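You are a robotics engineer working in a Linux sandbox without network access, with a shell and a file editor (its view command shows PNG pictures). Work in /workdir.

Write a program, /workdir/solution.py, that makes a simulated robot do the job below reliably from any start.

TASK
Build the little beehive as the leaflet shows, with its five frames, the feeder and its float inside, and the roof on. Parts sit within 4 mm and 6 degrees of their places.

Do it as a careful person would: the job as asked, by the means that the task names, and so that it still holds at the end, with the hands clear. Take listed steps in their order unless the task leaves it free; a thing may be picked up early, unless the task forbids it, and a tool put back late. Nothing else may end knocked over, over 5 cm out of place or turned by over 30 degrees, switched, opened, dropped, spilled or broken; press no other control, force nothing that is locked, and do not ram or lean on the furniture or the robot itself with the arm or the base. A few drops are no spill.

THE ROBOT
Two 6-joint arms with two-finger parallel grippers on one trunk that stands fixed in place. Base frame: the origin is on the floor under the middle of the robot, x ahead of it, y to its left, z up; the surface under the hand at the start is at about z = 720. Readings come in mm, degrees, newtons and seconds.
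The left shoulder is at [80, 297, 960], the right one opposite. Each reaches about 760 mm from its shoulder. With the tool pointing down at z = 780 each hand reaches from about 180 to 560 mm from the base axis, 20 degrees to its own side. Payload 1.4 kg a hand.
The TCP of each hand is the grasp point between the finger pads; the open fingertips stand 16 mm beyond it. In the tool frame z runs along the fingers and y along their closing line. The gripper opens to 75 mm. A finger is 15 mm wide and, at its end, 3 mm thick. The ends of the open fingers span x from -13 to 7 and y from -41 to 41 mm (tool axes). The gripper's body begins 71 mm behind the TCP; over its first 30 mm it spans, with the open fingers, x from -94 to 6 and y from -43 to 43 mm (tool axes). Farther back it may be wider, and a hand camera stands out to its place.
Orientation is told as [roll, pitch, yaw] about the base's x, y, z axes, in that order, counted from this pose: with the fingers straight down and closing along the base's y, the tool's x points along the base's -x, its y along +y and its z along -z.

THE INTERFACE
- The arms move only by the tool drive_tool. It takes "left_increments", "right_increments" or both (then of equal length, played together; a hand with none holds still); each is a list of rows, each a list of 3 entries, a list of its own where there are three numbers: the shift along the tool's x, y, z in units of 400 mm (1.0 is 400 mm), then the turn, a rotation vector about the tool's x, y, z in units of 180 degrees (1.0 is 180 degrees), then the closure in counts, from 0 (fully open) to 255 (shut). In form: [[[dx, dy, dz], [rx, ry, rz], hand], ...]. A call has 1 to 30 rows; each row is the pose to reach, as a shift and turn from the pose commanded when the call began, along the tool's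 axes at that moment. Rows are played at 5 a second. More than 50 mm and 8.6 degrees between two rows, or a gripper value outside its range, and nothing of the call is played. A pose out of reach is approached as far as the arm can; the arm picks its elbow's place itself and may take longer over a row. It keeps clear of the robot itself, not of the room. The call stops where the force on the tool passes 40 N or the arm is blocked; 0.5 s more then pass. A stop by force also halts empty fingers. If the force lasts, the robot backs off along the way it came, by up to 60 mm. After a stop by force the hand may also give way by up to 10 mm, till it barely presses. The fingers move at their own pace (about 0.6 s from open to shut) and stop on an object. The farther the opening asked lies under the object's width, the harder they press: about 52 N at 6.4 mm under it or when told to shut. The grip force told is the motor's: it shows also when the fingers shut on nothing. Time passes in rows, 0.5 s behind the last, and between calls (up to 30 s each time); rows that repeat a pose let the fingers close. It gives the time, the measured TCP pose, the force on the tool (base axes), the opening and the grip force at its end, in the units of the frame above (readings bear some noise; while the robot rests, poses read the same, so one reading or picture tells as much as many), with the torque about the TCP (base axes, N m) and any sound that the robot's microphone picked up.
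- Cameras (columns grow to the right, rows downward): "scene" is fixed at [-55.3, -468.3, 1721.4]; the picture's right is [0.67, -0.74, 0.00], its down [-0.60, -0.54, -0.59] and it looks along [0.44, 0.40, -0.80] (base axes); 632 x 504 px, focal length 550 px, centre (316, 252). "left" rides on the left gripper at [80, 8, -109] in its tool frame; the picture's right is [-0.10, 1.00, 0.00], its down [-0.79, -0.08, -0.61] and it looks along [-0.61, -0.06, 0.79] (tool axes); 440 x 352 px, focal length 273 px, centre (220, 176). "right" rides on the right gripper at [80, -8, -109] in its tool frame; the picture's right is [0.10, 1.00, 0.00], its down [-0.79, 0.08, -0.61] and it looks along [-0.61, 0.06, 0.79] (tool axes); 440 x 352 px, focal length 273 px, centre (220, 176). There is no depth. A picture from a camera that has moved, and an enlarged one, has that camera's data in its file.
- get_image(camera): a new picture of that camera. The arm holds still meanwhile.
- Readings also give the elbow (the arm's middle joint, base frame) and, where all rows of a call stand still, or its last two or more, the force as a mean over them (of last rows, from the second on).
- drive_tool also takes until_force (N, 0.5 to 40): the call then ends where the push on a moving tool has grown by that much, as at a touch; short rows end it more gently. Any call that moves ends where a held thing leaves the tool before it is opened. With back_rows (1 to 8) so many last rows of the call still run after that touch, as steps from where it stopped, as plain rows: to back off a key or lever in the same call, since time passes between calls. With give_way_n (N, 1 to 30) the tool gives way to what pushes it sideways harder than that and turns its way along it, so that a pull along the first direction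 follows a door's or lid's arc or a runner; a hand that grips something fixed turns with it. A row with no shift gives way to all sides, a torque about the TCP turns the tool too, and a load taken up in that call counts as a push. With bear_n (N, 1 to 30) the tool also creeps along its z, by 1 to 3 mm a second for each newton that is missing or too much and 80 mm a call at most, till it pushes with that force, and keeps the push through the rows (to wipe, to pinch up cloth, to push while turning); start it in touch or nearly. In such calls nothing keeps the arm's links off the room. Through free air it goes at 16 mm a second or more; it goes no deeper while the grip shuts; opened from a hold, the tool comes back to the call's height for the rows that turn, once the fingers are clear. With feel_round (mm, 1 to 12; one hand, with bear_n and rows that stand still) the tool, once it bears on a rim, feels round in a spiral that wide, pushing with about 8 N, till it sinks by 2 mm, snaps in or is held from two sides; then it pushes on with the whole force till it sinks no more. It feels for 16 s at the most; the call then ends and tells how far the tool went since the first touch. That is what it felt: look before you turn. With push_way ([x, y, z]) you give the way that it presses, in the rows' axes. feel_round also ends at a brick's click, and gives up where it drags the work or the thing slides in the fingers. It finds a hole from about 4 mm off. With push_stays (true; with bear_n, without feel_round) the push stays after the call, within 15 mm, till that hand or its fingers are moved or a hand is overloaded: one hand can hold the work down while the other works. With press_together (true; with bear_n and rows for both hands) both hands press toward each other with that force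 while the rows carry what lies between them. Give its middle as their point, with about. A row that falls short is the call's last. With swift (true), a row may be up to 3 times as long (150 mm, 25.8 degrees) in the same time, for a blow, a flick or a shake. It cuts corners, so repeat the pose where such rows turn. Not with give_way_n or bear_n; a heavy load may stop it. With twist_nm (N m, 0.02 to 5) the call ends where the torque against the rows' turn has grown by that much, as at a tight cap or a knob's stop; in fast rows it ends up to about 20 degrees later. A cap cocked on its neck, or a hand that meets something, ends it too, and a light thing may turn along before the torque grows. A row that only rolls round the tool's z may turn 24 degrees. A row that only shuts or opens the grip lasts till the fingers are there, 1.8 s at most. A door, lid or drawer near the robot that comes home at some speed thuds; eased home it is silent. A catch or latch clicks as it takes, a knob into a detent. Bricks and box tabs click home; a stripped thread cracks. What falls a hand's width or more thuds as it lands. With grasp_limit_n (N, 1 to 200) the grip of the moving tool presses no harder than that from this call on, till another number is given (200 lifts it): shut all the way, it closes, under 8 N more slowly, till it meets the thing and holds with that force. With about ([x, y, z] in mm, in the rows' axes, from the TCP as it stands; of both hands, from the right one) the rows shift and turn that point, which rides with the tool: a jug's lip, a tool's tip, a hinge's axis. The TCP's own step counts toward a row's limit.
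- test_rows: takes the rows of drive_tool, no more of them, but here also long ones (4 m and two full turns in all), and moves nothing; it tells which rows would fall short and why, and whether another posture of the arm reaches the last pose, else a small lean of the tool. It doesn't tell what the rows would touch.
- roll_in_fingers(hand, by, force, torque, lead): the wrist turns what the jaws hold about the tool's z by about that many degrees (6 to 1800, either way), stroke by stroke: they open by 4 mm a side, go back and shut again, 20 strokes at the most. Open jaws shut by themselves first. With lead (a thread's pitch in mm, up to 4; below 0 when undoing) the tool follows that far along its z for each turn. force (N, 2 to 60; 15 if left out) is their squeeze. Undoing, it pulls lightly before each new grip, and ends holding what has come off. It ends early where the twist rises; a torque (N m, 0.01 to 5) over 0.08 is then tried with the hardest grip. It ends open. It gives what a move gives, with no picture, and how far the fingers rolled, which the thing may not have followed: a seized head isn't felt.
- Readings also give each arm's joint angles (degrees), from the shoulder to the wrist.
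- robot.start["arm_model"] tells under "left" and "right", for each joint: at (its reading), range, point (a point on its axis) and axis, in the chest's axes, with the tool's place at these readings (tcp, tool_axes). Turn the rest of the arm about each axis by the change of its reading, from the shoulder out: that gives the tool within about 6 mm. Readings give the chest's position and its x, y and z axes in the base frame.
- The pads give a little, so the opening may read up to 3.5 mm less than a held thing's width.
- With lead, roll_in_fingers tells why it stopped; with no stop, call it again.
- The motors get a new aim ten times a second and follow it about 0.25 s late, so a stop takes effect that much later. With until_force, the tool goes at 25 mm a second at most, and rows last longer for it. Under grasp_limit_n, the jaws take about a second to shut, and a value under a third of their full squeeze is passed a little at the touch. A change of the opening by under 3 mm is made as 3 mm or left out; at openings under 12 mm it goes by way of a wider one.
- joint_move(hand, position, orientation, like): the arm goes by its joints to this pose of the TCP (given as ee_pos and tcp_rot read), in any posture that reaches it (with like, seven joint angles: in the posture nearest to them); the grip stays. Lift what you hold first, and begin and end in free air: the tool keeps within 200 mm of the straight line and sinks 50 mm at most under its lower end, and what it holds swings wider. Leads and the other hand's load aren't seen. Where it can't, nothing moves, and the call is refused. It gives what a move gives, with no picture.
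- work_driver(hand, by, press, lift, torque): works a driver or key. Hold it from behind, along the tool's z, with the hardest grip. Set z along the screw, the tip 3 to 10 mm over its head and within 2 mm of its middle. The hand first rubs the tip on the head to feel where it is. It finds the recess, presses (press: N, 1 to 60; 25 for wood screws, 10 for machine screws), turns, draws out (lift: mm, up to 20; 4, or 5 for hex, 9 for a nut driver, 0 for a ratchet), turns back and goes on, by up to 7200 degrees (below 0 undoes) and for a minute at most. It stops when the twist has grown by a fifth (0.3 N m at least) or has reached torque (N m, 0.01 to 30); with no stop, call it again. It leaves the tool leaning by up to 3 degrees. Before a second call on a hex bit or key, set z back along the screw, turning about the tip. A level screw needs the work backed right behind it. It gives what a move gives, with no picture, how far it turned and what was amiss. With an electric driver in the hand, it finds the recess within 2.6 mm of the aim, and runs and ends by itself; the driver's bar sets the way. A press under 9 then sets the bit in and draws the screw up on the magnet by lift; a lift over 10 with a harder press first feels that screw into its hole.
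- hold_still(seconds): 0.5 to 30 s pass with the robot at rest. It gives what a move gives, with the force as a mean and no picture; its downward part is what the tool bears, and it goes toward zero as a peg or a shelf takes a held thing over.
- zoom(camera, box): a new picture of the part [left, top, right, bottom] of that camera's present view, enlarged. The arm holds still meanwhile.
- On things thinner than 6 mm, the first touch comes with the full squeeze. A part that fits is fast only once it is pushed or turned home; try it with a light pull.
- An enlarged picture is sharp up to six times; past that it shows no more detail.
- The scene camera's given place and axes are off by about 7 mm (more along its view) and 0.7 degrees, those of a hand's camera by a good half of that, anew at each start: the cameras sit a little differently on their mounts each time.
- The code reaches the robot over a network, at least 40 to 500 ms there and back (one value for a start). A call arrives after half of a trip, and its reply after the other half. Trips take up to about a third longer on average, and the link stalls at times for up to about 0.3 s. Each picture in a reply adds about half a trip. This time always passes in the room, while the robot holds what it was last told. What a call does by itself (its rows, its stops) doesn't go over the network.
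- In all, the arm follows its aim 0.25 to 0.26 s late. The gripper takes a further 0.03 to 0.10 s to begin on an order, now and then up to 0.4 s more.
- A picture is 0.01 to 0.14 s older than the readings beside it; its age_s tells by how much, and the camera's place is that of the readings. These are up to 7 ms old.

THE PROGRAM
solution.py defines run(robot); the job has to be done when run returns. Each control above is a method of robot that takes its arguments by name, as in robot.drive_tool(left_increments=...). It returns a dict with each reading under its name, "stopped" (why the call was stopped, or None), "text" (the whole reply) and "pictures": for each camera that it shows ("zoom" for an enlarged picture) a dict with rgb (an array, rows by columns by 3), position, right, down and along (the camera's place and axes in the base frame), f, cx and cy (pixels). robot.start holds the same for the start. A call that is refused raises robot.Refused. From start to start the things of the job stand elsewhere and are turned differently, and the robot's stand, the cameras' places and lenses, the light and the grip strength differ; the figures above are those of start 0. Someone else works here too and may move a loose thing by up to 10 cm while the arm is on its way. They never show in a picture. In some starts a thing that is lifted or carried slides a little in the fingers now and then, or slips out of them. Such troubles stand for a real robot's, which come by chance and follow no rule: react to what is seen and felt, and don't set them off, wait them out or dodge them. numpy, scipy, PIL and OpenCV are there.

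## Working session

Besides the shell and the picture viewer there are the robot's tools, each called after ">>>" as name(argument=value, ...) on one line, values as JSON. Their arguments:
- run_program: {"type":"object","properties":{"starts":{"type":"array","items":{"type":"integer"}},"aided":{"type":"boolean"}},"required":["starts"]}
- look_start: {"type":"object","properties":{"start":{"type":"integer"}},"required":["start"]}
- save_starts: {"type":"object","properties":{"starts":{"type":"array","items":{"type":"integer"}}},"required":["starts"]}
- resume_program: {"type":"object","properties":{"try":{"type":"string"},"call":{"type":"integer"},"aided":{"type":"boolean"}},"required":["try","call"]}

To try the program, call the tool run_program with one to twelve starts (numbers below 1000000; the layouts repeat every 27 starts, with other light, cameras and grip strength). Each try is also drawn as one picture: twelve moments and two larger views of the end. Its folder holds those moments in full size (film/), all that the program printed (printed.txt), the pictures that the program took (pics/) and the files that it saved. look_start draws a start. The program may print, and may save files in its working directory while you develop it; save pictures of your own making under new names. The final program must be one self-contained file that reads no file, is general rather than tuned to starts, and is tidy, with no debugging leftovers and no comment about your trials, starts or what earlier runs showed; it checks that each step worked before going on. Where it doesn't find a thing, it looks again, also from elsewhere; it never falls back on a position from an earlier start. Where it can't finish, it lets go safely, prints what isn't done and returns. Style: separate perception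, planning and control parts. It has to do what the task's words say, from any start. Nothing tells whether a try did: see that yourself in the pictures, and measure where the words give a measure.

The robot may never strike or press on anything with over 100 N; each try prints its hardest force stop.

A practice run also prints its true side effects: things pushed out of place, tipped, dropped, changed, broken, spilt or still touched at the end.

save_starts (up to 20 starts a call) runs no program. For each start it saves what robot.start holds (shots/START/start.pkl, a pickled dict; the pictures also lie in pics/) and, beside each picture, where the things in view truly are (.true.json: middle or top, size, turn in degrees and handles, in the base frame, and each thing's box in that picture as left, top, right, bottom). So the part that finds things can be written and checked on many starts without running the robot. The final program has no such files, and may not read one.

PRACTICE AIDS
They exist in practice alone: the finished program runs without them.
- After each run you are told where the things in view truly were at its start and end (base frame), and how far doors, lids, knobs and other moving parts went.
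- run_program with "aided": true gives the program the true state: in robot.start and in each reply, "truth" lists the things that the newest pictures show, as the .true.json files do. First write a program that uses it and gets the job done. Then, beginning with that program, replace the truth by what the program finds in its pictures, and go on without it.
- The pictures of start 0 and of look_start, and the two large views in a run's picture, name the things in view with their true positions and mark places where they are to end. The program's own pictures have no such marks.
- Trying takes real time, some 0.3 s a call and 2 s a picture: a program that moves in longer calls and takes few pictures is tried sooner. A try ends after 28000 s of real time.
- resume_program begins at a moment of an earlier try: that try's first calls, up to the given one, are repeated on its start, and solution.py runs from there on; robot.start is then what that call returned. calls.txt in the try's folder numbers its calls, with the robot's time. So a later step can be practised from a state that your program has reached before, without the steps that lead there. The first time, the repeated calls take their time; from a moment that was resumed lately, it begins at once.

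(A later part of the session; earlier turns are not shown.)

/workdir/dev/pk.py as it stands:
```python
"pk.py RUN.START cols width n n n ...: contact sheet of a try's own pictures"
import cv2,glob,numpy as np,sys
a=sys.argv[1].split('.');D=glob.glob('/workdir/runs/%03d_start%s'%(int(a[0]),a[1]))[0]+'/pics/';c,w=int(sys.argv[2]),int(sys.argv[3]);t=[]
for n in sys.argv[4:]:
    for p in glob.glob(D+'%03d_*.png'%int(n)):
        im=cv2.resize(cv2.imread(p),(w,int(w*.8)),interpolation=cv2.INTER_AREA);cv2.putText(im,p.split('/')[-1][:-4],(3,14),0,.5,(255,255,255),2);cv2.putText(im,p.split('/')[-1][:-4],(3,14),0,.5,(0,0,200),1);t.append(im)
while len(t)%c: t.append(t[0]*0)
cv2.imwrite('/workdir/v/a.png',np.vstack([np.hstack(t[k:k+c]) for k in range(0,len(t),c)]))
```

```bash
cd /workdir; cat src/mb_handle.py
```

```text
from ma_scout import *

# ======================================================================================
# Control 3: handling a part. One hand works while the other one's camera watches.
# ======================================================================================


class Moved(Trouble):
    """A thing isn't where it was when the plan was made."""


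class Missed(Trouble):
    """The fingers haven't found a thing where it was believed to be."""


class Jammed(Trouble):
    """The load has caught on something."""


class Berth:
    """Where a load is let go. Entry gives that pose as the belief now has it; base is the thing that takes the load.

    Stroke and rims are as in a step. A load that doesn't rest there goes the last of its way by itself.
    """

    def __init__(self, base, entry, stroke, rims=(), rests=True):
        self.base, self.entry, self.stroke, self.rims, self.rests = base, entry, stroke, rims, rests

    def above(self, height):
        return self.entry() @ shift(0, 0, height)

    def heights(self, thing):
        """How far the thing's corners are above where they will be at the entry."""
        return (thing.corners - moved(self.entry(), thing.shape.corners))[:, 2]


class Handler:
    def __init__(self, belief, eyes, scout):
        self.belief, self.eyes, self.scout = belief, eyes, scout
        self.watcher = None

    # ---- looking

    def pictures(self, hand, thing, thorough=False):
        """Pictures of a thing from the working hand and from aside."""
        cameras = [self.watcher] * bool(self.watcher) + ["scene"] * (thorough or thing.name in SMALL or not self.watcher)
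        return [self.eyes.take(hand.side)] + [self.eyes.take(camera, surrounds(thing, 35)) for camera in cameras]

    def look(self, hand, berth, unrest=0.0, thorough=False):
        """Looks at the load and its berth, each of which may have moved by this share of a slip or a nudge."""
        shaky = [thing for thing in (hand.load, berth.base) if thing is not None and thing.name not in RACKS]
        for thing in shaky:
            self.eyes.loosen(thing, unrest)
        return self.eyes.explain(self.pictures(hand, hand.load, thorough), shaky)

    def seek(self, hand, root, picture):
        """Finds a thing that has been moved on the bench."""
        log("NOTE seek", root.name)
        self.belief.lose(root)
        if root.name in LIDS and root.fallen:
            raise Missed(f"the {root.name} doesn't lie as it seemed to")
        if not self.eyes.find(picture, root):
            self.watcher, root.fallen = None, root.name in SMALL
            hand.rise(120)
            self.scout.locate([root])

    def shows_or_seek(self, hand, root, picture):
        """Seeks a loose thing that is missing in a picture; tells whether the picture says anything of it."""
        fit = self.eyes.explain([picture], [root])
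        if fit.denies(self.belief.family(root)):
            self.seek(hand, root, picture)
        return fit.seen(self.belief.family(root))[1] >= 10

    def sight(self, hand, thing):
        """Makes sure that a thing is still where it was, by the other cameras if it is hidden from the hand's own."""
        root, before, tool, other = thing.line[-1], thing.pose, hand.pose, other_side(hand.side)
        if root.name not in LOOSE:
            self.eyes.look(hand.side)
            return
        self.eyes.loosen(root, 0.25)
        if not (self.shows_or_seek(hand, root, self.eyes.take(hand.side))
                or self.shows_or_seek(hand, root, self.eyes.take("scene", surrounds(root, 110)))):
            log("NOTE hidden", root.name)
            if self.scout.turn_to(other, root.middle, 380, 35):
                self.shows_or_seek(hand, root, self.eyes.take(other))
            self.clear_for(hand.side, ())
        if (np.array(gap(before, thing.pose)) > (15, 8)).any():
            raise Moved(f"the {root.name} has been moved")
        if gap(tool, hand.pose)[0] > 15:
            raise Trouble(f"the {root.name} didn't show where the {hand.side} hand was to take it")

    # ---- sharing the room

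    def clear_for(self, side, keep_off, stage=None):
        """Gets the other hand out of the way of these shapes, to watch the stage if there is one."""
        other, self.watcher = other_side(side), None
        for last_try in (False, True):
            try:
                if stage is None:
                    self.scout.park(other)
                elif self.scout.watch(other, stage, keep_off):
                    self.watcher = other
                return
            except NoWay:
                if last_try:
                    raise
                self.scout.park(side)

    def travel(self, hand, goal):
        """Goes by a clear way; the other hand leaves if it is what bars the way."""
        try:
            hand.travel(goal)
        except NoWay:
            self.clear_for(hand.side, ())
            hand.travel(goal)

    # ---- taking

    def reach(self, hand, thing, tool, grips):
        """Brings the open fingers around a thing; the tool's pose is given in the thing's axes."""
        hand.grip(grips.opening)
        self.travel(hand, grips.back(thing.pose @ tool, HOVER))
        self.sight(hand, thing)
        hand.move((grips.back(thing.pose @ tool, 25), hand.SLOW))
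        hand.learn(0.6)
        for _ in range(3):
            goal = thing.pose @ tool
            hand.move((grips.back(goal, 7), hand.SLOW), (goal, hand.CREEP))
            off = np.array(gap(hand.pose, goal))
            if off[0] > 9:
                break
            if (off < (7, 4)).all():
                hand.learn(0.5)
            self.eyes.look(hand.side)
            off = np.array(gap(hand.pose, thing.pose @ tool))
            log("reach", thing.name, tw(inv(thing.pose @ tool) @ hand.pose))
            if (off < (1.7, 1.5)).all():
                return
        if (off > (4.5, 4)).any():
            raise Missed(f"the {hand.side} hand can't get at the {thing.name}")

    def grasp(self, hand, thing, tool, grips):
        self.reach(hand, thing, tool, grips)
        hand.grip(0)
        if not -3.6 < hand.opening - grips.width < 2.5:
            hand.grip(grips.opening)
            raise Missed(f"the fingers didn't shut on the {thing.name}")

    def hold(self, hand, thing, plan):
        """Grips a thing, which from then on is this hand's load."""
        self.grasp(hand, thing, plan.open, plan.grips)
        self.belief.attach(thing, hand.model)
        hand.load, hand.hold = thing, hand.opening
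        pads, skew = plan.held @ shift(0, 0, 10), gap(plan.open, plan.held)[1]
        self.belief.loosen(thing, spread(np.array([0.7, 1.5, 0.7]) + skew / 8, np.array([1, 0.7, 1]) + skew / 4), pads)
        self.belief.observe(thing, hand.model, inv(plan.held), spread((np.inf, 0.3, np.inf), (0.4, np.inf, 0.3)), pads)

    def take(self, hand, thing, plan):
        """Grips a thing and lifts it clear."""
        self.hold(hand, thing, plan)
        low, high = plan.grips.back(hand.pose, 10), plan.grips.back(hand.pose, HOVER)
        hand.move((low, hand.CREEP), (plan.sidestep @ low, hand.SLOW), (plan.sidestep @ high, hand.SLOW), jolt=0.1)
        self.eyes.look(hand.side, [thing])
        log("in hand", hand.opening, tw(inv(plan.held) @ inv(thing.local)))

    def hand_over(self, giver, taker, slot):
        """Passes the load to the other hand."""
        thing, meeting = giver.load, plan_hand_over(slot, giver.side, inv(giver.load.local), giver.opening)
        if meeting is None:
            raise NoWay(f"no way to pass the {thing.name} on")
        pose, grips, grip = meeting
        log("NOTE hand over", giver.side, tw(pose), tw(grips.held[grip]))
        self.clear_for(giver.side, ())
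        giver.travel(pose @ inv(thing.local))
        self.eyes.explain(self.pictures(giver, thing), [thing])
        try:
            self.hold(taker, thing, Transfer(taker.side, grips, grip))
        except Missed:
            taker.move((grips.back(taker.pose, HOVER), taker.SLOW))
            self.eyes.loosen(thing, 0.5)
            raise
        giver.load = None
        giver.grip(giver.hold + 16, (grips.back(giver.pose, HOVER), giver.SLOW))
        self.eyes.explain([self.eyes.take(side) for side in SIDES], [thing])
        log("in hand", taker.opening, tw(inv(grips.held[grip]) @ inv(thing.local)))

    def let_go(self, hand, parent, leeway, aside=np.eye(4)):
        """Opens the fingers by this much and draws them off, stepping aside if one of them has no room to open."""
        thing, hand.load = hand.load, None
        self.belief.attach(thing, parent)
        start = aside @ hand.pose
        hand.grip(hand.hold + leeway, *zip((start, *way_off(start)), (hand.CREEP, hand.CREEP, hand.SLOW)))
        hand.learn(0.8)

    # ---- setting down

    def align(self, hand, berth, height, tolerance, height_tolerance=2.2):
        """Brings the load straight above its entry, always coming from above so that the joints' friction acts alike."""
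        thing = hand.load
        foot = thing.shape.corners[::2] if thing.shape.bounds[1, 2] > 100 else thing.shape.corners
        for share in (0.6, 0.45, 0.35, 0.35, 0.35):
            if not hand.lower(lifted(berth.entry(), height) @ inv(thing.local)):
                raise Jammed(f"the {thing.name} has caught on something")
            hand.learn(share)
            self.look(hand, berth)
            goal = lifted(berth.entry(), height)
            off = moved(thing.pose, foot) - moved(goal, foot)
            log("align", tw(inv(goal) @ thing.pose), "%.2f" % self.belief.doubt(thing, berth.base))
            if np.abs(off[:, :2] @ goal[:2, :2]).max() < tolerance and np.abs(off[:, 2]).max() < height_tolerance:
                return

    def pass_rim(self, hand, berth, rim, tolerance):
        """Gets the load past a narrow opening: straight if it will go, else by feeling round."""
        thing = hand.load
        for feel in (False, True, True):
            self.align(hand, berth, rim + 3, tolerance)
            hand.move((lifted(berth.entry(), max(rim - 7, -0.5)) @ inv(thing.local), hand.CREEP), jolt=0.1)
            self.look(hand, berth, 0.1)
            log("pushed", tw(inv(berth.entry()) @ thing.pose))
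            if feel and berth.heights(thing).max() >= rim - 2.8:
                hand.bear(5, feel=3)
                self.look(hand, berth, 0.1)
                log("felt", tw(inv(berth.entry()) @ thing.pose))
            if berth.heights(thing).max() < rim - 2.8:
                return
        raise Jammed(f"the {thing.name} won't go in")

    def seat(self, hand, berth):
        """Sets the load down on its seat, pressing only if it doesn't get there by itself."""
        thing = hand.load
        if berth.heights(thing).min() > 12:
            self.align(hand, berth, 4, 1.0)
        hand.move((lifted(berth.entry(), -1.5) @ inv(thing.local), hand.CREEP), jolt=0.1)
        for force in (5, 9, 14, 0):
            self.look(hand, berth, 0.1)
            log("down", tw(inv(berth.entry()) @ thing.pose))
            if berth.heights(thing).mean() < 2:
                return
            if force:
                hand.bear(force, feel=3 if force > 5 else None)
        raise Jammed(f"the {thing.name} won't go home")

    def hover(self, hand, berth):
        """Holds the load still above its entry and makes sure of where both are."""
        thing = hand.load
        for _ in range(3):
            tools = np.array([berth.above(berth.stroke), berth.entry()]) @ inv(thing.local)
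            if hand.model.slack(tools).min() < 0:
                raise NoWay(f"the {hand.side} hand can't reach the {thing.name}'s place as it holds it")
            self.travel(hand, tools[0])
            hand.move((tools[0] @ thing.local @ shift(0, 0, -4) @ inv(thing.local), hand.CREEP))
            hand.learn(0.6)
            fit = self.look(hand, berth, 0.25, thorough=True)
            if berth.base is not None and berth.base.name not in RACKS and fit.denies(self.belief.family(berth.base)):
                self.seek(hand, berth.base, fit.pictures[0])
            if gap(thing.pose, berth.above(berth.stroke))[0] < 20:
                return
        raise Trouble(f"the {thing.name}'s place keeps moving")

    def set_down(self, hand, berth):
        """Brings the load to where it can be let go."""
        thing = hand.load
        for last_try in (False, False, True):
            self.hover(hand, berth)
            try:
                for rim, tolerance in berth.rims:
                    self.pass_rim(hand, berth, rim, tolerance)
                if berth.rests:
                    self.seat(hand, berth)
                elif not berth.rims:
                    self.align(hand, berth, 0, 1.0, 1.6)
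                return
            except (Jammed, Blocked) as trouble:
                hand.rise(berth.stroke - berth.heights(thing).mean())
                if isinstance(trouble, Blocked):
                    self.clear_for(hand.side, ())
                if last_try:
                    raise
                print(trouble)

    def stand(self, thing, pose, doubt):
        """The thing stands on the bench at about this pose."""
        self.belief.put(thing, None, on_table(*pose[:2, 3], yaw_of(pose)), doubt * self.eyes.NUDGE + self.eyes.LEVEL)

    def set_on_bench(self, hand, spot, leeway):
        thing = hand.load
        self.travel(hand, lifted(spot, HOVER) @ inv(thing.local))
        self.eyes.look(hand.side, [thing])
        hand.move((lifted(spot, 6) @ inv(thing.local), hand.SLOW))
        hand.learn(0.7)
        hand.move((lifted(spot, 6) @ inv(thing.local), hand.SLOW), (lifted(spot, -2) @ inv(thing.local), hand.CREEP), jolt=0.1)
        self.let_go(hand, None, leeway)
        self.stand(thing, thing.pose, 0.4)
        self.sight(hand, thing)

    def lay_down(self, hand):
        """Lowers the load onto whatever is under it, and lets it go."""
        hand.move((lifted(hand.pose, TABLE - 3 - hand.load.corners[:, 2].min()), hand.SLOW), until_force=8)
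        self.let_go(hand, None, 14)

    # ---- finding a part that has left the fingers

    def refind(self, hand, thing, guesses, dark=False):
        """Finds a part at one of these guesses, looking from elsewhere if need be.

        If the first guess lies in the dark, pictures can't refine it, and it will do that the part shows at none of the others.
        """
        near = guesses[0][1] if guesses[0][0] is None else guesses[0][0].pose @ guesses[0][1]
        middle = moved(near, thing.shape.middle)
        for elevation, aside in ((None, 0), (80, 0), (55, 60), (55, -60)):
            if elevation is not None:
                self.belief.put(thing, *guesses[0])
                self.clear_for(hand.side, ())
                hand.grip(75)
                self.scout.turn_to(hand.side, middle, 300, elevation, bearing_from(hand.side, middle) + aside)
            shows, nowhere_else = self.eyes.choose(self.pictures(hand, thing, thorough=True), thing, guesses)
            if dark and (gap(thing.pose, near)[0] < 12 if shows else nowhere_else and elevation is not None):
                return self.belief.put(thing, *guesses[0])
            if shows:
                return
        self.belief.put(thing, *guesses[0])
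        self.belief.lose(thing, fallen=thing.name in SMALL)
```

```bash
cd /workdir; cat src/m4_track.py; cat runs/066_start1042/printed.txt
```

```text
from m3_belief import *

# ======================================================================================
# Perception 2: tracking. The shapes' edges are laid over a picture, matched to edges of the
# right colours, and the belief is corrected by what is left between them.
# ======================================================================================


def colour_features(rgb):
    r, g, b = np.moveaxis(np.log(rgb.astype(np.float32) + 12), -1, 0)
    return np.stack([r - g, b - g, (r + g + b) / 3], -1)


def sample(image, uv):
    flat = (uv.reshape(len(uv), -1, 2) - 0.5).astype(np.float32)
    values = cv2.remap(image, flat[..., 0], flat[..., 1], cv2.INTER_LINEAR, borderMode=cv2.BORDER_REPLICATE)
    return values.reshape(uv.shape[:-1] + image.shape[2:])


def cast(shapes, origin, rays):
    """For each ray: how far it gets, which shape it hits (-1: none), the material, and 1 if a side face."""
    depth = np.where(rays[:, 2] < -1e-3, (TABLE - 2 - origin[2]) / np.minimum(rays[:, 2], -1e-3), 1e5)
    owner, material, side = np.full(len(rays), -1), np.zeros(len(rays), int), np.zeros(len(rays), int)
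    for k, (shape, T) in enumerate(shapes):
        shape, T = shape.boxed(T)
        start, inverse = (origin - T[:3, 3]) @ T[:3, :3], 1 / (T[:3, :3].T @ rays.T + 1e-12)
        a, b = (shape.bounds - start)[..., None] * inverse
        leave = np.maximum(a, b).min(0)
        near = np.nonzero((np.minimum(a, b).max(0) < np.minimum(leave, depth)) & (leave > 0))[0]
        if not len(near):
            continue
        a, b = ((corner - start).T[..., None] * inverse[:, None, near] for corner in (shape.low, shape.high))
        enter = np.minimum(a, b)
        reach = enter.max(0)
        reach[(reach > np.maximum(a, b).min(0)) | (reach < 0)] = 1e9
        box, column = reach.argmin(0), np.arange(len(near))
        closer = reach[box, column] < depth[near]
        hit, box, column = near[closer], box[closer], column[closer]
        depth[hit], owner[hit], material[hit] = reach[box, column], k, shape.material[box]
        side[hit] = np.abs(T[2, enter[:, box, column].argmax(0)]) < 0.6
    return depth, owner, material, side


class Picture:
    """A picture with its camera and the robot's shapes as they stood; it may be shrunk for coarse work."""

    def __init__(self, camera, rgb, focal, centre, table_colour, robot):
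        self.camera, self.rgb, self.focal, self.centre = camera, rgb, focal, np.array(centre, float)
        self.size = np.array(rgb.shape[1::-1])
        self.table_colour, self.robot = table_colour, robot
        self.smooth = cv2.GaussianBlur(rgb.astype(np.float32), (0, 0), 0.7)

    def shrunk(self, factor):
        width, height = self.size // factor
        small = cv2.resize(self.rgb[:height * factor, :width * factor], (width, height), interpolation=cv2.INTER_AREA)
        return self if factor == 1 else Picture(self.camera, small, self.focal / factor, self.centre / factor, self.table_colour, self.robot)

    def colours(self, uv):
        return colour_features(sample(self.smooth, uv)) - self.table_colour

    def project(self, points):
        local = moved(inv(self.camera.pose), points)
        depth = np.maximum(local[..., 2], 1e-3)
        return self.centre + self.focal * local[..., :2] / depth[..., None], depth

    def inside(self, uv, margin=0):
        return ((uv > margin) & (uv < self.size - margin)).all(-1)

    def rays(self, uv):
        """Rays through pixels, scaled so that the way along them is the depth."""
        return np.c_[(uv - self.centre) / self.focal, np.ones(len(uv))] @ self.camera.pose[:3, :3].T

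    def cast(self, shapes, uv):
        return cast(shapes, self.camera.pose[:3, 3], self.rays(uv))

    def pixels(self, spacing, low=(0, 0), high=None):
        high = self.size if high is None else high
        return np.stack(np.meshgrid(*(np.arange(a + spacing / 2, b, spacing) for a, b in zip(low, high))), -1)


def colour_misfit(colours, material, side):
    """Squared distance in hue from a material, in units of its spread, which is wider in the shade.

    Gloss changes how rich a colour shows, so some of that is forgiven.
    """
    expected = COLOUR[material, side]
    hue = expected[..., :2]
    richness = np.clip((colours[..., :2] * hue).sum(-1) / ((hue ** 2).sum(-1) + 1e-6), 0.8, 1.35)
    shade = 1 + 1.6 * np.maximum(np.minimum(expected[..., 2], -0.5) - 0.15 - colours[..., 2], 0)
    return ((colours[..., :2] - richness[..., None] * hue) ** 2).sum(-1) / (COLOUR_SPREAD[material] * shade) ** 2


def likeness(colours, material):
    """From 0 to 1: how well each colour suits a material, in the light or in the shade."""
    misfit = np.minimum(colour_misfit(colours, material, 0), colour_misfit(colours, material, 1))
    top, side = COLOUR[material, :, 2]
    misfit += (np.maximum(np.maximum(colours[..., 2] - top - 0.2, side - 0.45 - colours[..., 2]), 0) / 0.15) ** 2
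    return 1 / (1 + 0.04 * np.exp(np.minimum(misfit, 40) / 2))


class Edges:
    """The edge samples that should show in a picture, and the edges found across each of them."""

    SPACING, ASIDE, REACH = 5.0, 1.8, 13

    def __init__(self, picture, things, shapes):
        self.picture = picture
        columns = [self._samples(k, thing) for k, thing in enumerate(things)]
        self.thing, self.edge, self.points, self.uv, self.depth, self.normal = (np.concatenate(c) for c in zip(*columns))
        self.keep(picture.cast(shapes, self.uv)[0] > self.depth - 1.2)
        sides = [picture.cast(shapes, self.uv + sign * self.ASIDE * self.normal) for sign in (-1, 1)]
        owner, self.material, self.side = (np.stack([s[k] for s in sides], 1) for k in (1, 2, 3))
        contrast = np.diff(COLOUR[self.material, self.side], axis=1)[:, 0]
        self.keep((owner == self.thing[:, None]).any(1) & (self.material != MATERIAL["robot"]).all(1)
                  & ((np.abs(contrast).max(1) > 0.12) | (owner < 0).any(1)))
        if len(self.uv):
            self._find_candidates()

    def keep(self, mask):
        for name, value in vars(self).items():
            if isinstance(value, np.ndarray):
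                setattr(self, name, value[mask])

    def _samples(self, k, thing):
        shape, T = thing.shape, thing.pose
        points = moved(T, shape.points)
        uv, depth = self.picture.project(points)
        along = self.picture.project(points + SAMPLE_STEP * shape.along @ T[:3, :3].T)[0] - uv
        length = np.linalg.norm(along, axis=1) + 1e-9
        shown = (depth > 30) & self.picture.inside(uv, 5) & (points[:, 2] > TABLE + 2)
        chosen = shown & (np.diff(np.cumsum(np.minimum(length, self.SPACING) * shown) // self.SPACING, prepend=0) > 0)
        normal = (along / length[:, None])[:, ::-1] * [1, -1]
        return np.full(chosen.sum(), k), (shape.edge + 1000 * k)[chosen], points[chosen], uv[chosen], depth[chosen], normal[chosen]

    def _find_candidates(self):
        """Across each sample: where the picture has edges, and how well the colours on both sides fit."""
        across = np.arange(-self.REACH - 2, self.REACH + 2.1, 0.5)
        along = self.normal[:, ::-1] * [-1, 1]
        uv = self.uv[:, None] + across[:, None] * self.normal[:, None]
        profile = sum(sample(self.picture.smooth, uv + d * along[:, None]) for d in (-1.5, 0, 1.5)) / 3
        slope = np.linalg.norm(profile[:, 2:] - profile[:, :-2], axis=2)
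        before, middle, after = slope[:, 2:-4], slope[:, 3:-3], slope[:, 4:-2]
        strength = middle / (profile[:, 4:-4].mean(2) + 25)
        peak = (middle > before) & (middle >= after) & (strength > 0.025)
        self.offsets = across[4:-4] + 0.25 * (before - after) / np.minimum(before - 2 * middle + after, -1e-6) * peak
        colours = colour_features(profile) - self.picture.table_colour
        both = colours[:, :-8], colours[:, 8:]
        fit = peak * np.minimum(strength / 0.07, 1)
        for k, colour in enumerate(both):
            material, side = self.material[:, k, None], self.side[:, k, None]
            fit = fit * np.maximum(np.exp(-colour_misfit(colour, material, side) / 5), np.where(material == 0, 0.3, 0.01))
        expected = np.diff(COLOUR[self.material, self.side][..., 2], axis=1)
        self.fit = fit * np.maximum(np.exp(-((both[1] - both[0])[..., 2] - expected) ** 2 / 0.5), 0.15)

    def gradient(self):
        """How each sample moves across its edge (pixels) with a twist of its thing in the base frame."""
        C, picture = self.picture.camera.pose, self.picture
        local = np.c_[self.normal * picture.focal, -((self.uv - picture.centre) * self.normal).sum(1)]
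        way = local / self.depth[:, None] @ C[:3, :3].T
        return np.c_[way, np.cross(self.points, way)]

    def match(self, expected, window):
        """The likeliest offset of each sample's edge near the expected one, and the trust in it."""
        weights = self.fit * np.exp(-0.5 * ((self.offsets - expected[:, None]) / window[:, None]) ** 2)
        total = weights.sum(1)
        return (weights * self.offsets).sum(1) / (total + 1e-9), total / (total + 0.06)


class View:
    """One picture's part in a round of fitting: its edge samples as linear functions of the belief."""

    SHAPE_ERROR = 0.2

    def __init__(self, belief, picture, things, widest):
        self.edges = edges = Edges(picture, things, [(thing.shape, thing.pose) for thing in things] + picture.robot)
        shown, column = np.unique(edges.thing, return_inverse=True)
        self.D = np.concatenate([belief.relative(things[k], picture.camera) for k in shown] + [np.zeros((0, len(belief.cov)))])
        self.A = np.zeros((len(edges.uv), len(self.D)))
        np.put_along_axis(self.A, 6 * column[:, None] + np.arange(6), edges.gradient(), 1)
        vague = np.sqrt(np.maximum(((self.A @ (self.D @ belief.cov @ self.D.T)) * self.A).sum(1), 0))
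        blur = self.SHAPE_ERROR * picture.focal / edges.depth
        self.least = np.hypot(0.72, blur)
        self.window = np.maximum(np.clip(1.5 * vague + 1, 1, min(widest, 7)), self.least)
        self.shared = (0.25 ** 2 + blur ** 2) / 2

    def pull(self, twists, trust):
        """The information and the pull of the edges that match once the things have moved by these twists."""
        offsets, matched = self.edges.match(self.A @ twists, self.window)
        variance = self.window ** 2 / 2 + np.bincount(self.edges.edge, matched)[self.edges.edge] * self.shared
        weighted = self.A.T * (trust[self.edges.thing] * matched / variance)
        self.window = np.maximum(self.window * 0.76, self.least)
        return weighted @ self.A, weighted @ offsets

    def tally(self, twists, count):
        """For each thing: how many samples found their edge, and how many there are."""
        matched = self.edges.match(self.A @ twists, np.maximum(self.window, 1.15 * self.least))[1]
        return np.bincount(self.edges.thing, matched, count), np.bincount(self.edges.thing, minlength=count)


class Fit:
    """Corrects the belief by pictures: from shrunk ones and wide windows, where it is vague, down to the full ones."""

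    def __init__(self, belief, pictures, ignored=()):
        self.belief, self.pictures, self.things = belief, pictures, belief.known()
        self.trust = np.array([thing not in ignored for thing in self.things])
        self.change, self.gain = np.zeros(len(belief.cov)), None
        self.found, self.count = np.zeros((2, len(pictures), len(self.things)))
        reach = np.array([self._vagueness(picture) for picture in pictures])
        for _ in range(6 if self.things else 0):
            factor = np.clip(np.ceil(reach / 6), 1, 4).astype(int)
            last = reach.max() < 1.6 and self.gain is not None
            self._round([picture.shrunk(f) for picture, f in zip(pictures, factor)], reach / factor)
            reach = np.minimum(reach / 2.2, np.where(factor == 1, 1.5, 6.0 * (factor - 1)))
            if last or self.gain is None:
                break
        if self.gain is not None:
            D, K = self.gain
            B = belief.cov @ D.T
            belief.cov -= B @ ((K + K.T) / 2) @ B.T
        for k, j in zip(*np.nonzero(self.count)):
            if self.things[j].name in SMALL:
                self.found[k, j] *= self._filled(pictures[k], j)

    def _filled(self, picture, j):
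        """From 0 to 1: whether a small thing's colour fills its outline and ends there, since its few edges could be anything's."""
        thing = self.things[j]
        outline = picture.project(thing.corners)[0]
        margin = 0.25 * np.ptp(outline, axis=0).min() + 3
        low, high = np.clip([outline.min(0) - margin, outline.max(0) + margin], 0, picture.size)
        spacing = max(1.0, np.sqrt(np.prod(high - low)) / 40)
        pixels = picture.pixels(spacing, low, high)
        if pixels.size < 50:
            return 1.0
        owner = picture.cast([(other.shape, other.pose) for other in self.things] + picture.robot, pixels.reshape(-1, 2))[1].reshape(pixels.shape[:2])
        away = spacing * cv2.distanceTransform((owner != j).astype(np.uint8), cv2.DIST_L2, 3)
        alike = likeness(picture.colours(pixels), thing.shape.material[0])
        inside, around = alike[owner == j], alike[(owner < 0) & (away > 2) & (away < margin) & (thing.parent is None)]
        return np.clip((inside.sum() + 1) / (len(inside) + 1) - 2 * around.sum() / (len(around) + 1), 0, 0.4) / 0.4

    def _vagueness(self, picture):
        """How far (pixels) the vaguest thing in view may show from where it is believed to be."""
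        worst = 0.0
        for thing in self.things:
            middle = thing.middle
            uv, depth = picture.project(middle)
            if picture.inside(uv, -60) and depth > 30:
                A = picture.camera.pose[:3, :2].T @ adjoint(shift(*-middle))[:3] @ self.belief.relative(thing, picture.camera)
                worst = max(worst, np.sqrt(np.diag(A @ self.belief.cov @ A.T).max()) * picture.focal / depth)
        return 1.5 * worst + 1

    def _round(self, pictures, widest):
        views = {k: View(self.belief, picture, self.things, widest[k]) for k, picture in enumerate(pictures)}
        views = {k: view for k, view in views.items() if len(view.A) >= 6}
        if not views:
            return
        D = np.concatenate([view.D for view in views.values()])
        S, cuts = D @ self.belief.cov @ D.T, np.cumsum([len(view.D) for view in views.values()])[:-1]
        done, twists = D @ self.change, np.zeros(len(D))
        for _ in range(9):
            blocks, pulls = zip(*(view.pull(part, self.trust) for view, part in zip(views.values(), np.split(twists, cuts))))
            H = linalg.block_diag(*blocks)
            system = np.eye(len(D)) + H @ S
            pull = np.linalg.solve(system, np.concatenate(pulls) + H @ done)
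            twists = S @ pull - done
        for (k, view), part in zip(views.items(), np.split(twists, cuts)):
            self.found[k], self.count[k] = view.tally(part, len(self.things))
        change = self.belief.cov @ (D.T @ pull)
        self.belief.correct(change - self.change)
        self.change, self.gain = change, (D, np.linalg.solve(system, H))

    def seen(self, things, pictures=slice(None)):
        """The share of these things' edge samples that found an edge, and how many there were."""
        chosen = [thing in things for thing in self.things]
        count = self.count[pictures, chosen].sum()
        return self.found[pictures, chosen].sum() / max(count, 1), count

    def evidence(self, things):
        """Edges found count for these things' poses, edges missed against them."""
        share, count = self.seen(things)
        return (share - 0.55) * count

    def shows(self, things):
        share, count = self.seen(things)
        return count >= 10 and share >= 0.5

    def denies(self, things):
        """Whether the things are missing in the pictures as a whole, and no single picture shows them clearly."""
        share, count = self.seen(things)
        singles = [self.seen(things, k) for k in range(len(self.pictures))]
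        return count >= 10 and share < 0.5 and not any(count >= 80 and share > 0.65 for share, count in singles)
the entrance block won't go in
the entrance block won't go in
giving up, can't find: entrance block; not done: entrance block, runner 1, runner 2, frame 1, frame 2, frame 3, frame 4, frame 5, feeder, float, crown board, cork, roof
```

```bash
cd /workdir; ls runs/066_start1042/pics/*.png | sed 's/.*\///' | awk -F_ '$1>=250 && $1<=372' | tr '\n' ' '; echo; python3 dev/pk.py 66.1042 4 440 325 326 327 330 333 335 338 342 343 344 354 358; sed -n 280,372p runs/066_start1042/calls.txt | cut -c1-220
```

```text
251_left.png 254_left.png 256_left.png 282_left.png 287_left.png 290_left.png 293_left.png 296_left.png 297_zoom.png 298_zoom.png 300_left.png 301_zoom.png 303_left.png 304_zoom.png 306_left.png 307_zoom.png 309_left.png 310_zoom.png 313_left.png 314_zoom.png 316_left.png 317_zoom.png 319_left.png 320_zoom.png 322_left.png 323_zoom.png 325_left.png 326_zoom.png 327_zoom.png 330_left.png 333_left.png 335_left.png 338_left.png 342_left.png 343_zoom.png 344_zoom.png 346_left.png 347_zoom.png 348_zoom.png 350_left.png 351_zoom.png 352_zoom.png 354_left.png 355_zoom.png 356_zoom.png 358_left.png 359_zoom.png 360_zoom.png 362_left.png 363_zoom.png 364_zoom.png 366_left.png 367_zoom.png 368_zoom.png 370_left.png 371_zoom.png 372_zoom.png 
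280 465.8 s zoom
281 467.5 s drive_tool
282 467.6 s get_image
283 467.7 s zoom
284 469.1 s drive_tool
285 469.2 s get_image
286 469.3 s zoom
287 472.5 s drive_tool
288 472.6 s get_image
289 472.7 s zoom
290 472.9 s zoom
291 475.6 s drive_tool
292 478.9 s drive_tool
293 478.9 s get_image
294 480.0 s drive_tool
295 481.7 s drive_tool
296 481.8 s get_image
297 483.3 s drive_tool
298 483.4 s get_image
299 484.9 s drive_tool
300 487.3 s drive_tool
301 487.4 s get_image
302 491.9 s drive_tool
303 492.9 s drive_tool
304 493.0 s get_image
305 493.1 s zoom
306 493.3 s zoom
307 495.7 s drive_tool
308 495.8 s get_image
309 495.9 s zoom
310 496.1 s zoom
311 497.7 s drive_tool
312 497.8 s get_image
313 497.9 s zoom
314 498.1 s zoom
315 499.7 s drive_tool
316 499.8 s get_image
317 499.9 s zoom
318 500.1 s zoom
319 501.7 s drive_tool
320 501.8 s get_image
321 501.9 s zoom
322 502.1 s zoom
323 503.7 s drive_tool
324 503.8 s get_image
325 504.0 s zoom
326 504.1 s zoom
327 505.7 s drive_tool
328 505.8 s get_image
329 506.0 s zoom
330 506.1 s zoom
331 507.9 s drive_tool
332 508.0 s get_image
333 508.2 s zoom
334 508.3 s zoom
335 509.9 s drive_tool
336 510.0 s get_image
337 510.2 s zoom
338 510.3 s zoom
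339 511.9 s drive_tool
340 512.0 s get_image
341 512.2 s zoom
342 512.3 s zoom
343 514.0 s drive_tool
344 514.0 s get_image
345 514.2 s zoom
346 514.3 s zoom
347 516.0 s drive_tool
348 516.1 s get_image
349 516.2 s zoom
350 516.3 s zoom
351 518.0 s drive_tool
352 518.1 s get_image
353 518.2 s zoom
354 518.4 s zoom
355 535.4 s drive_tool
356 535.5 s get_image
357 535.6 s zoom
358 535.7 s zoom
359 538.4 s drive_tool
360 538.5 s get_image
361 538.7 s zoom
362 538.8 s zoom
363 540.7 s drive_tool
364 540.8 s get_image
365 541.0 s zoom
366 541.1 s zoom
367 543.0 s drive_tool
368 543.1 s get_image
369 543.3 s zoom
370 543.4 s zoom
371 545.4 s drive_tool
372 545.5 s get_image
```

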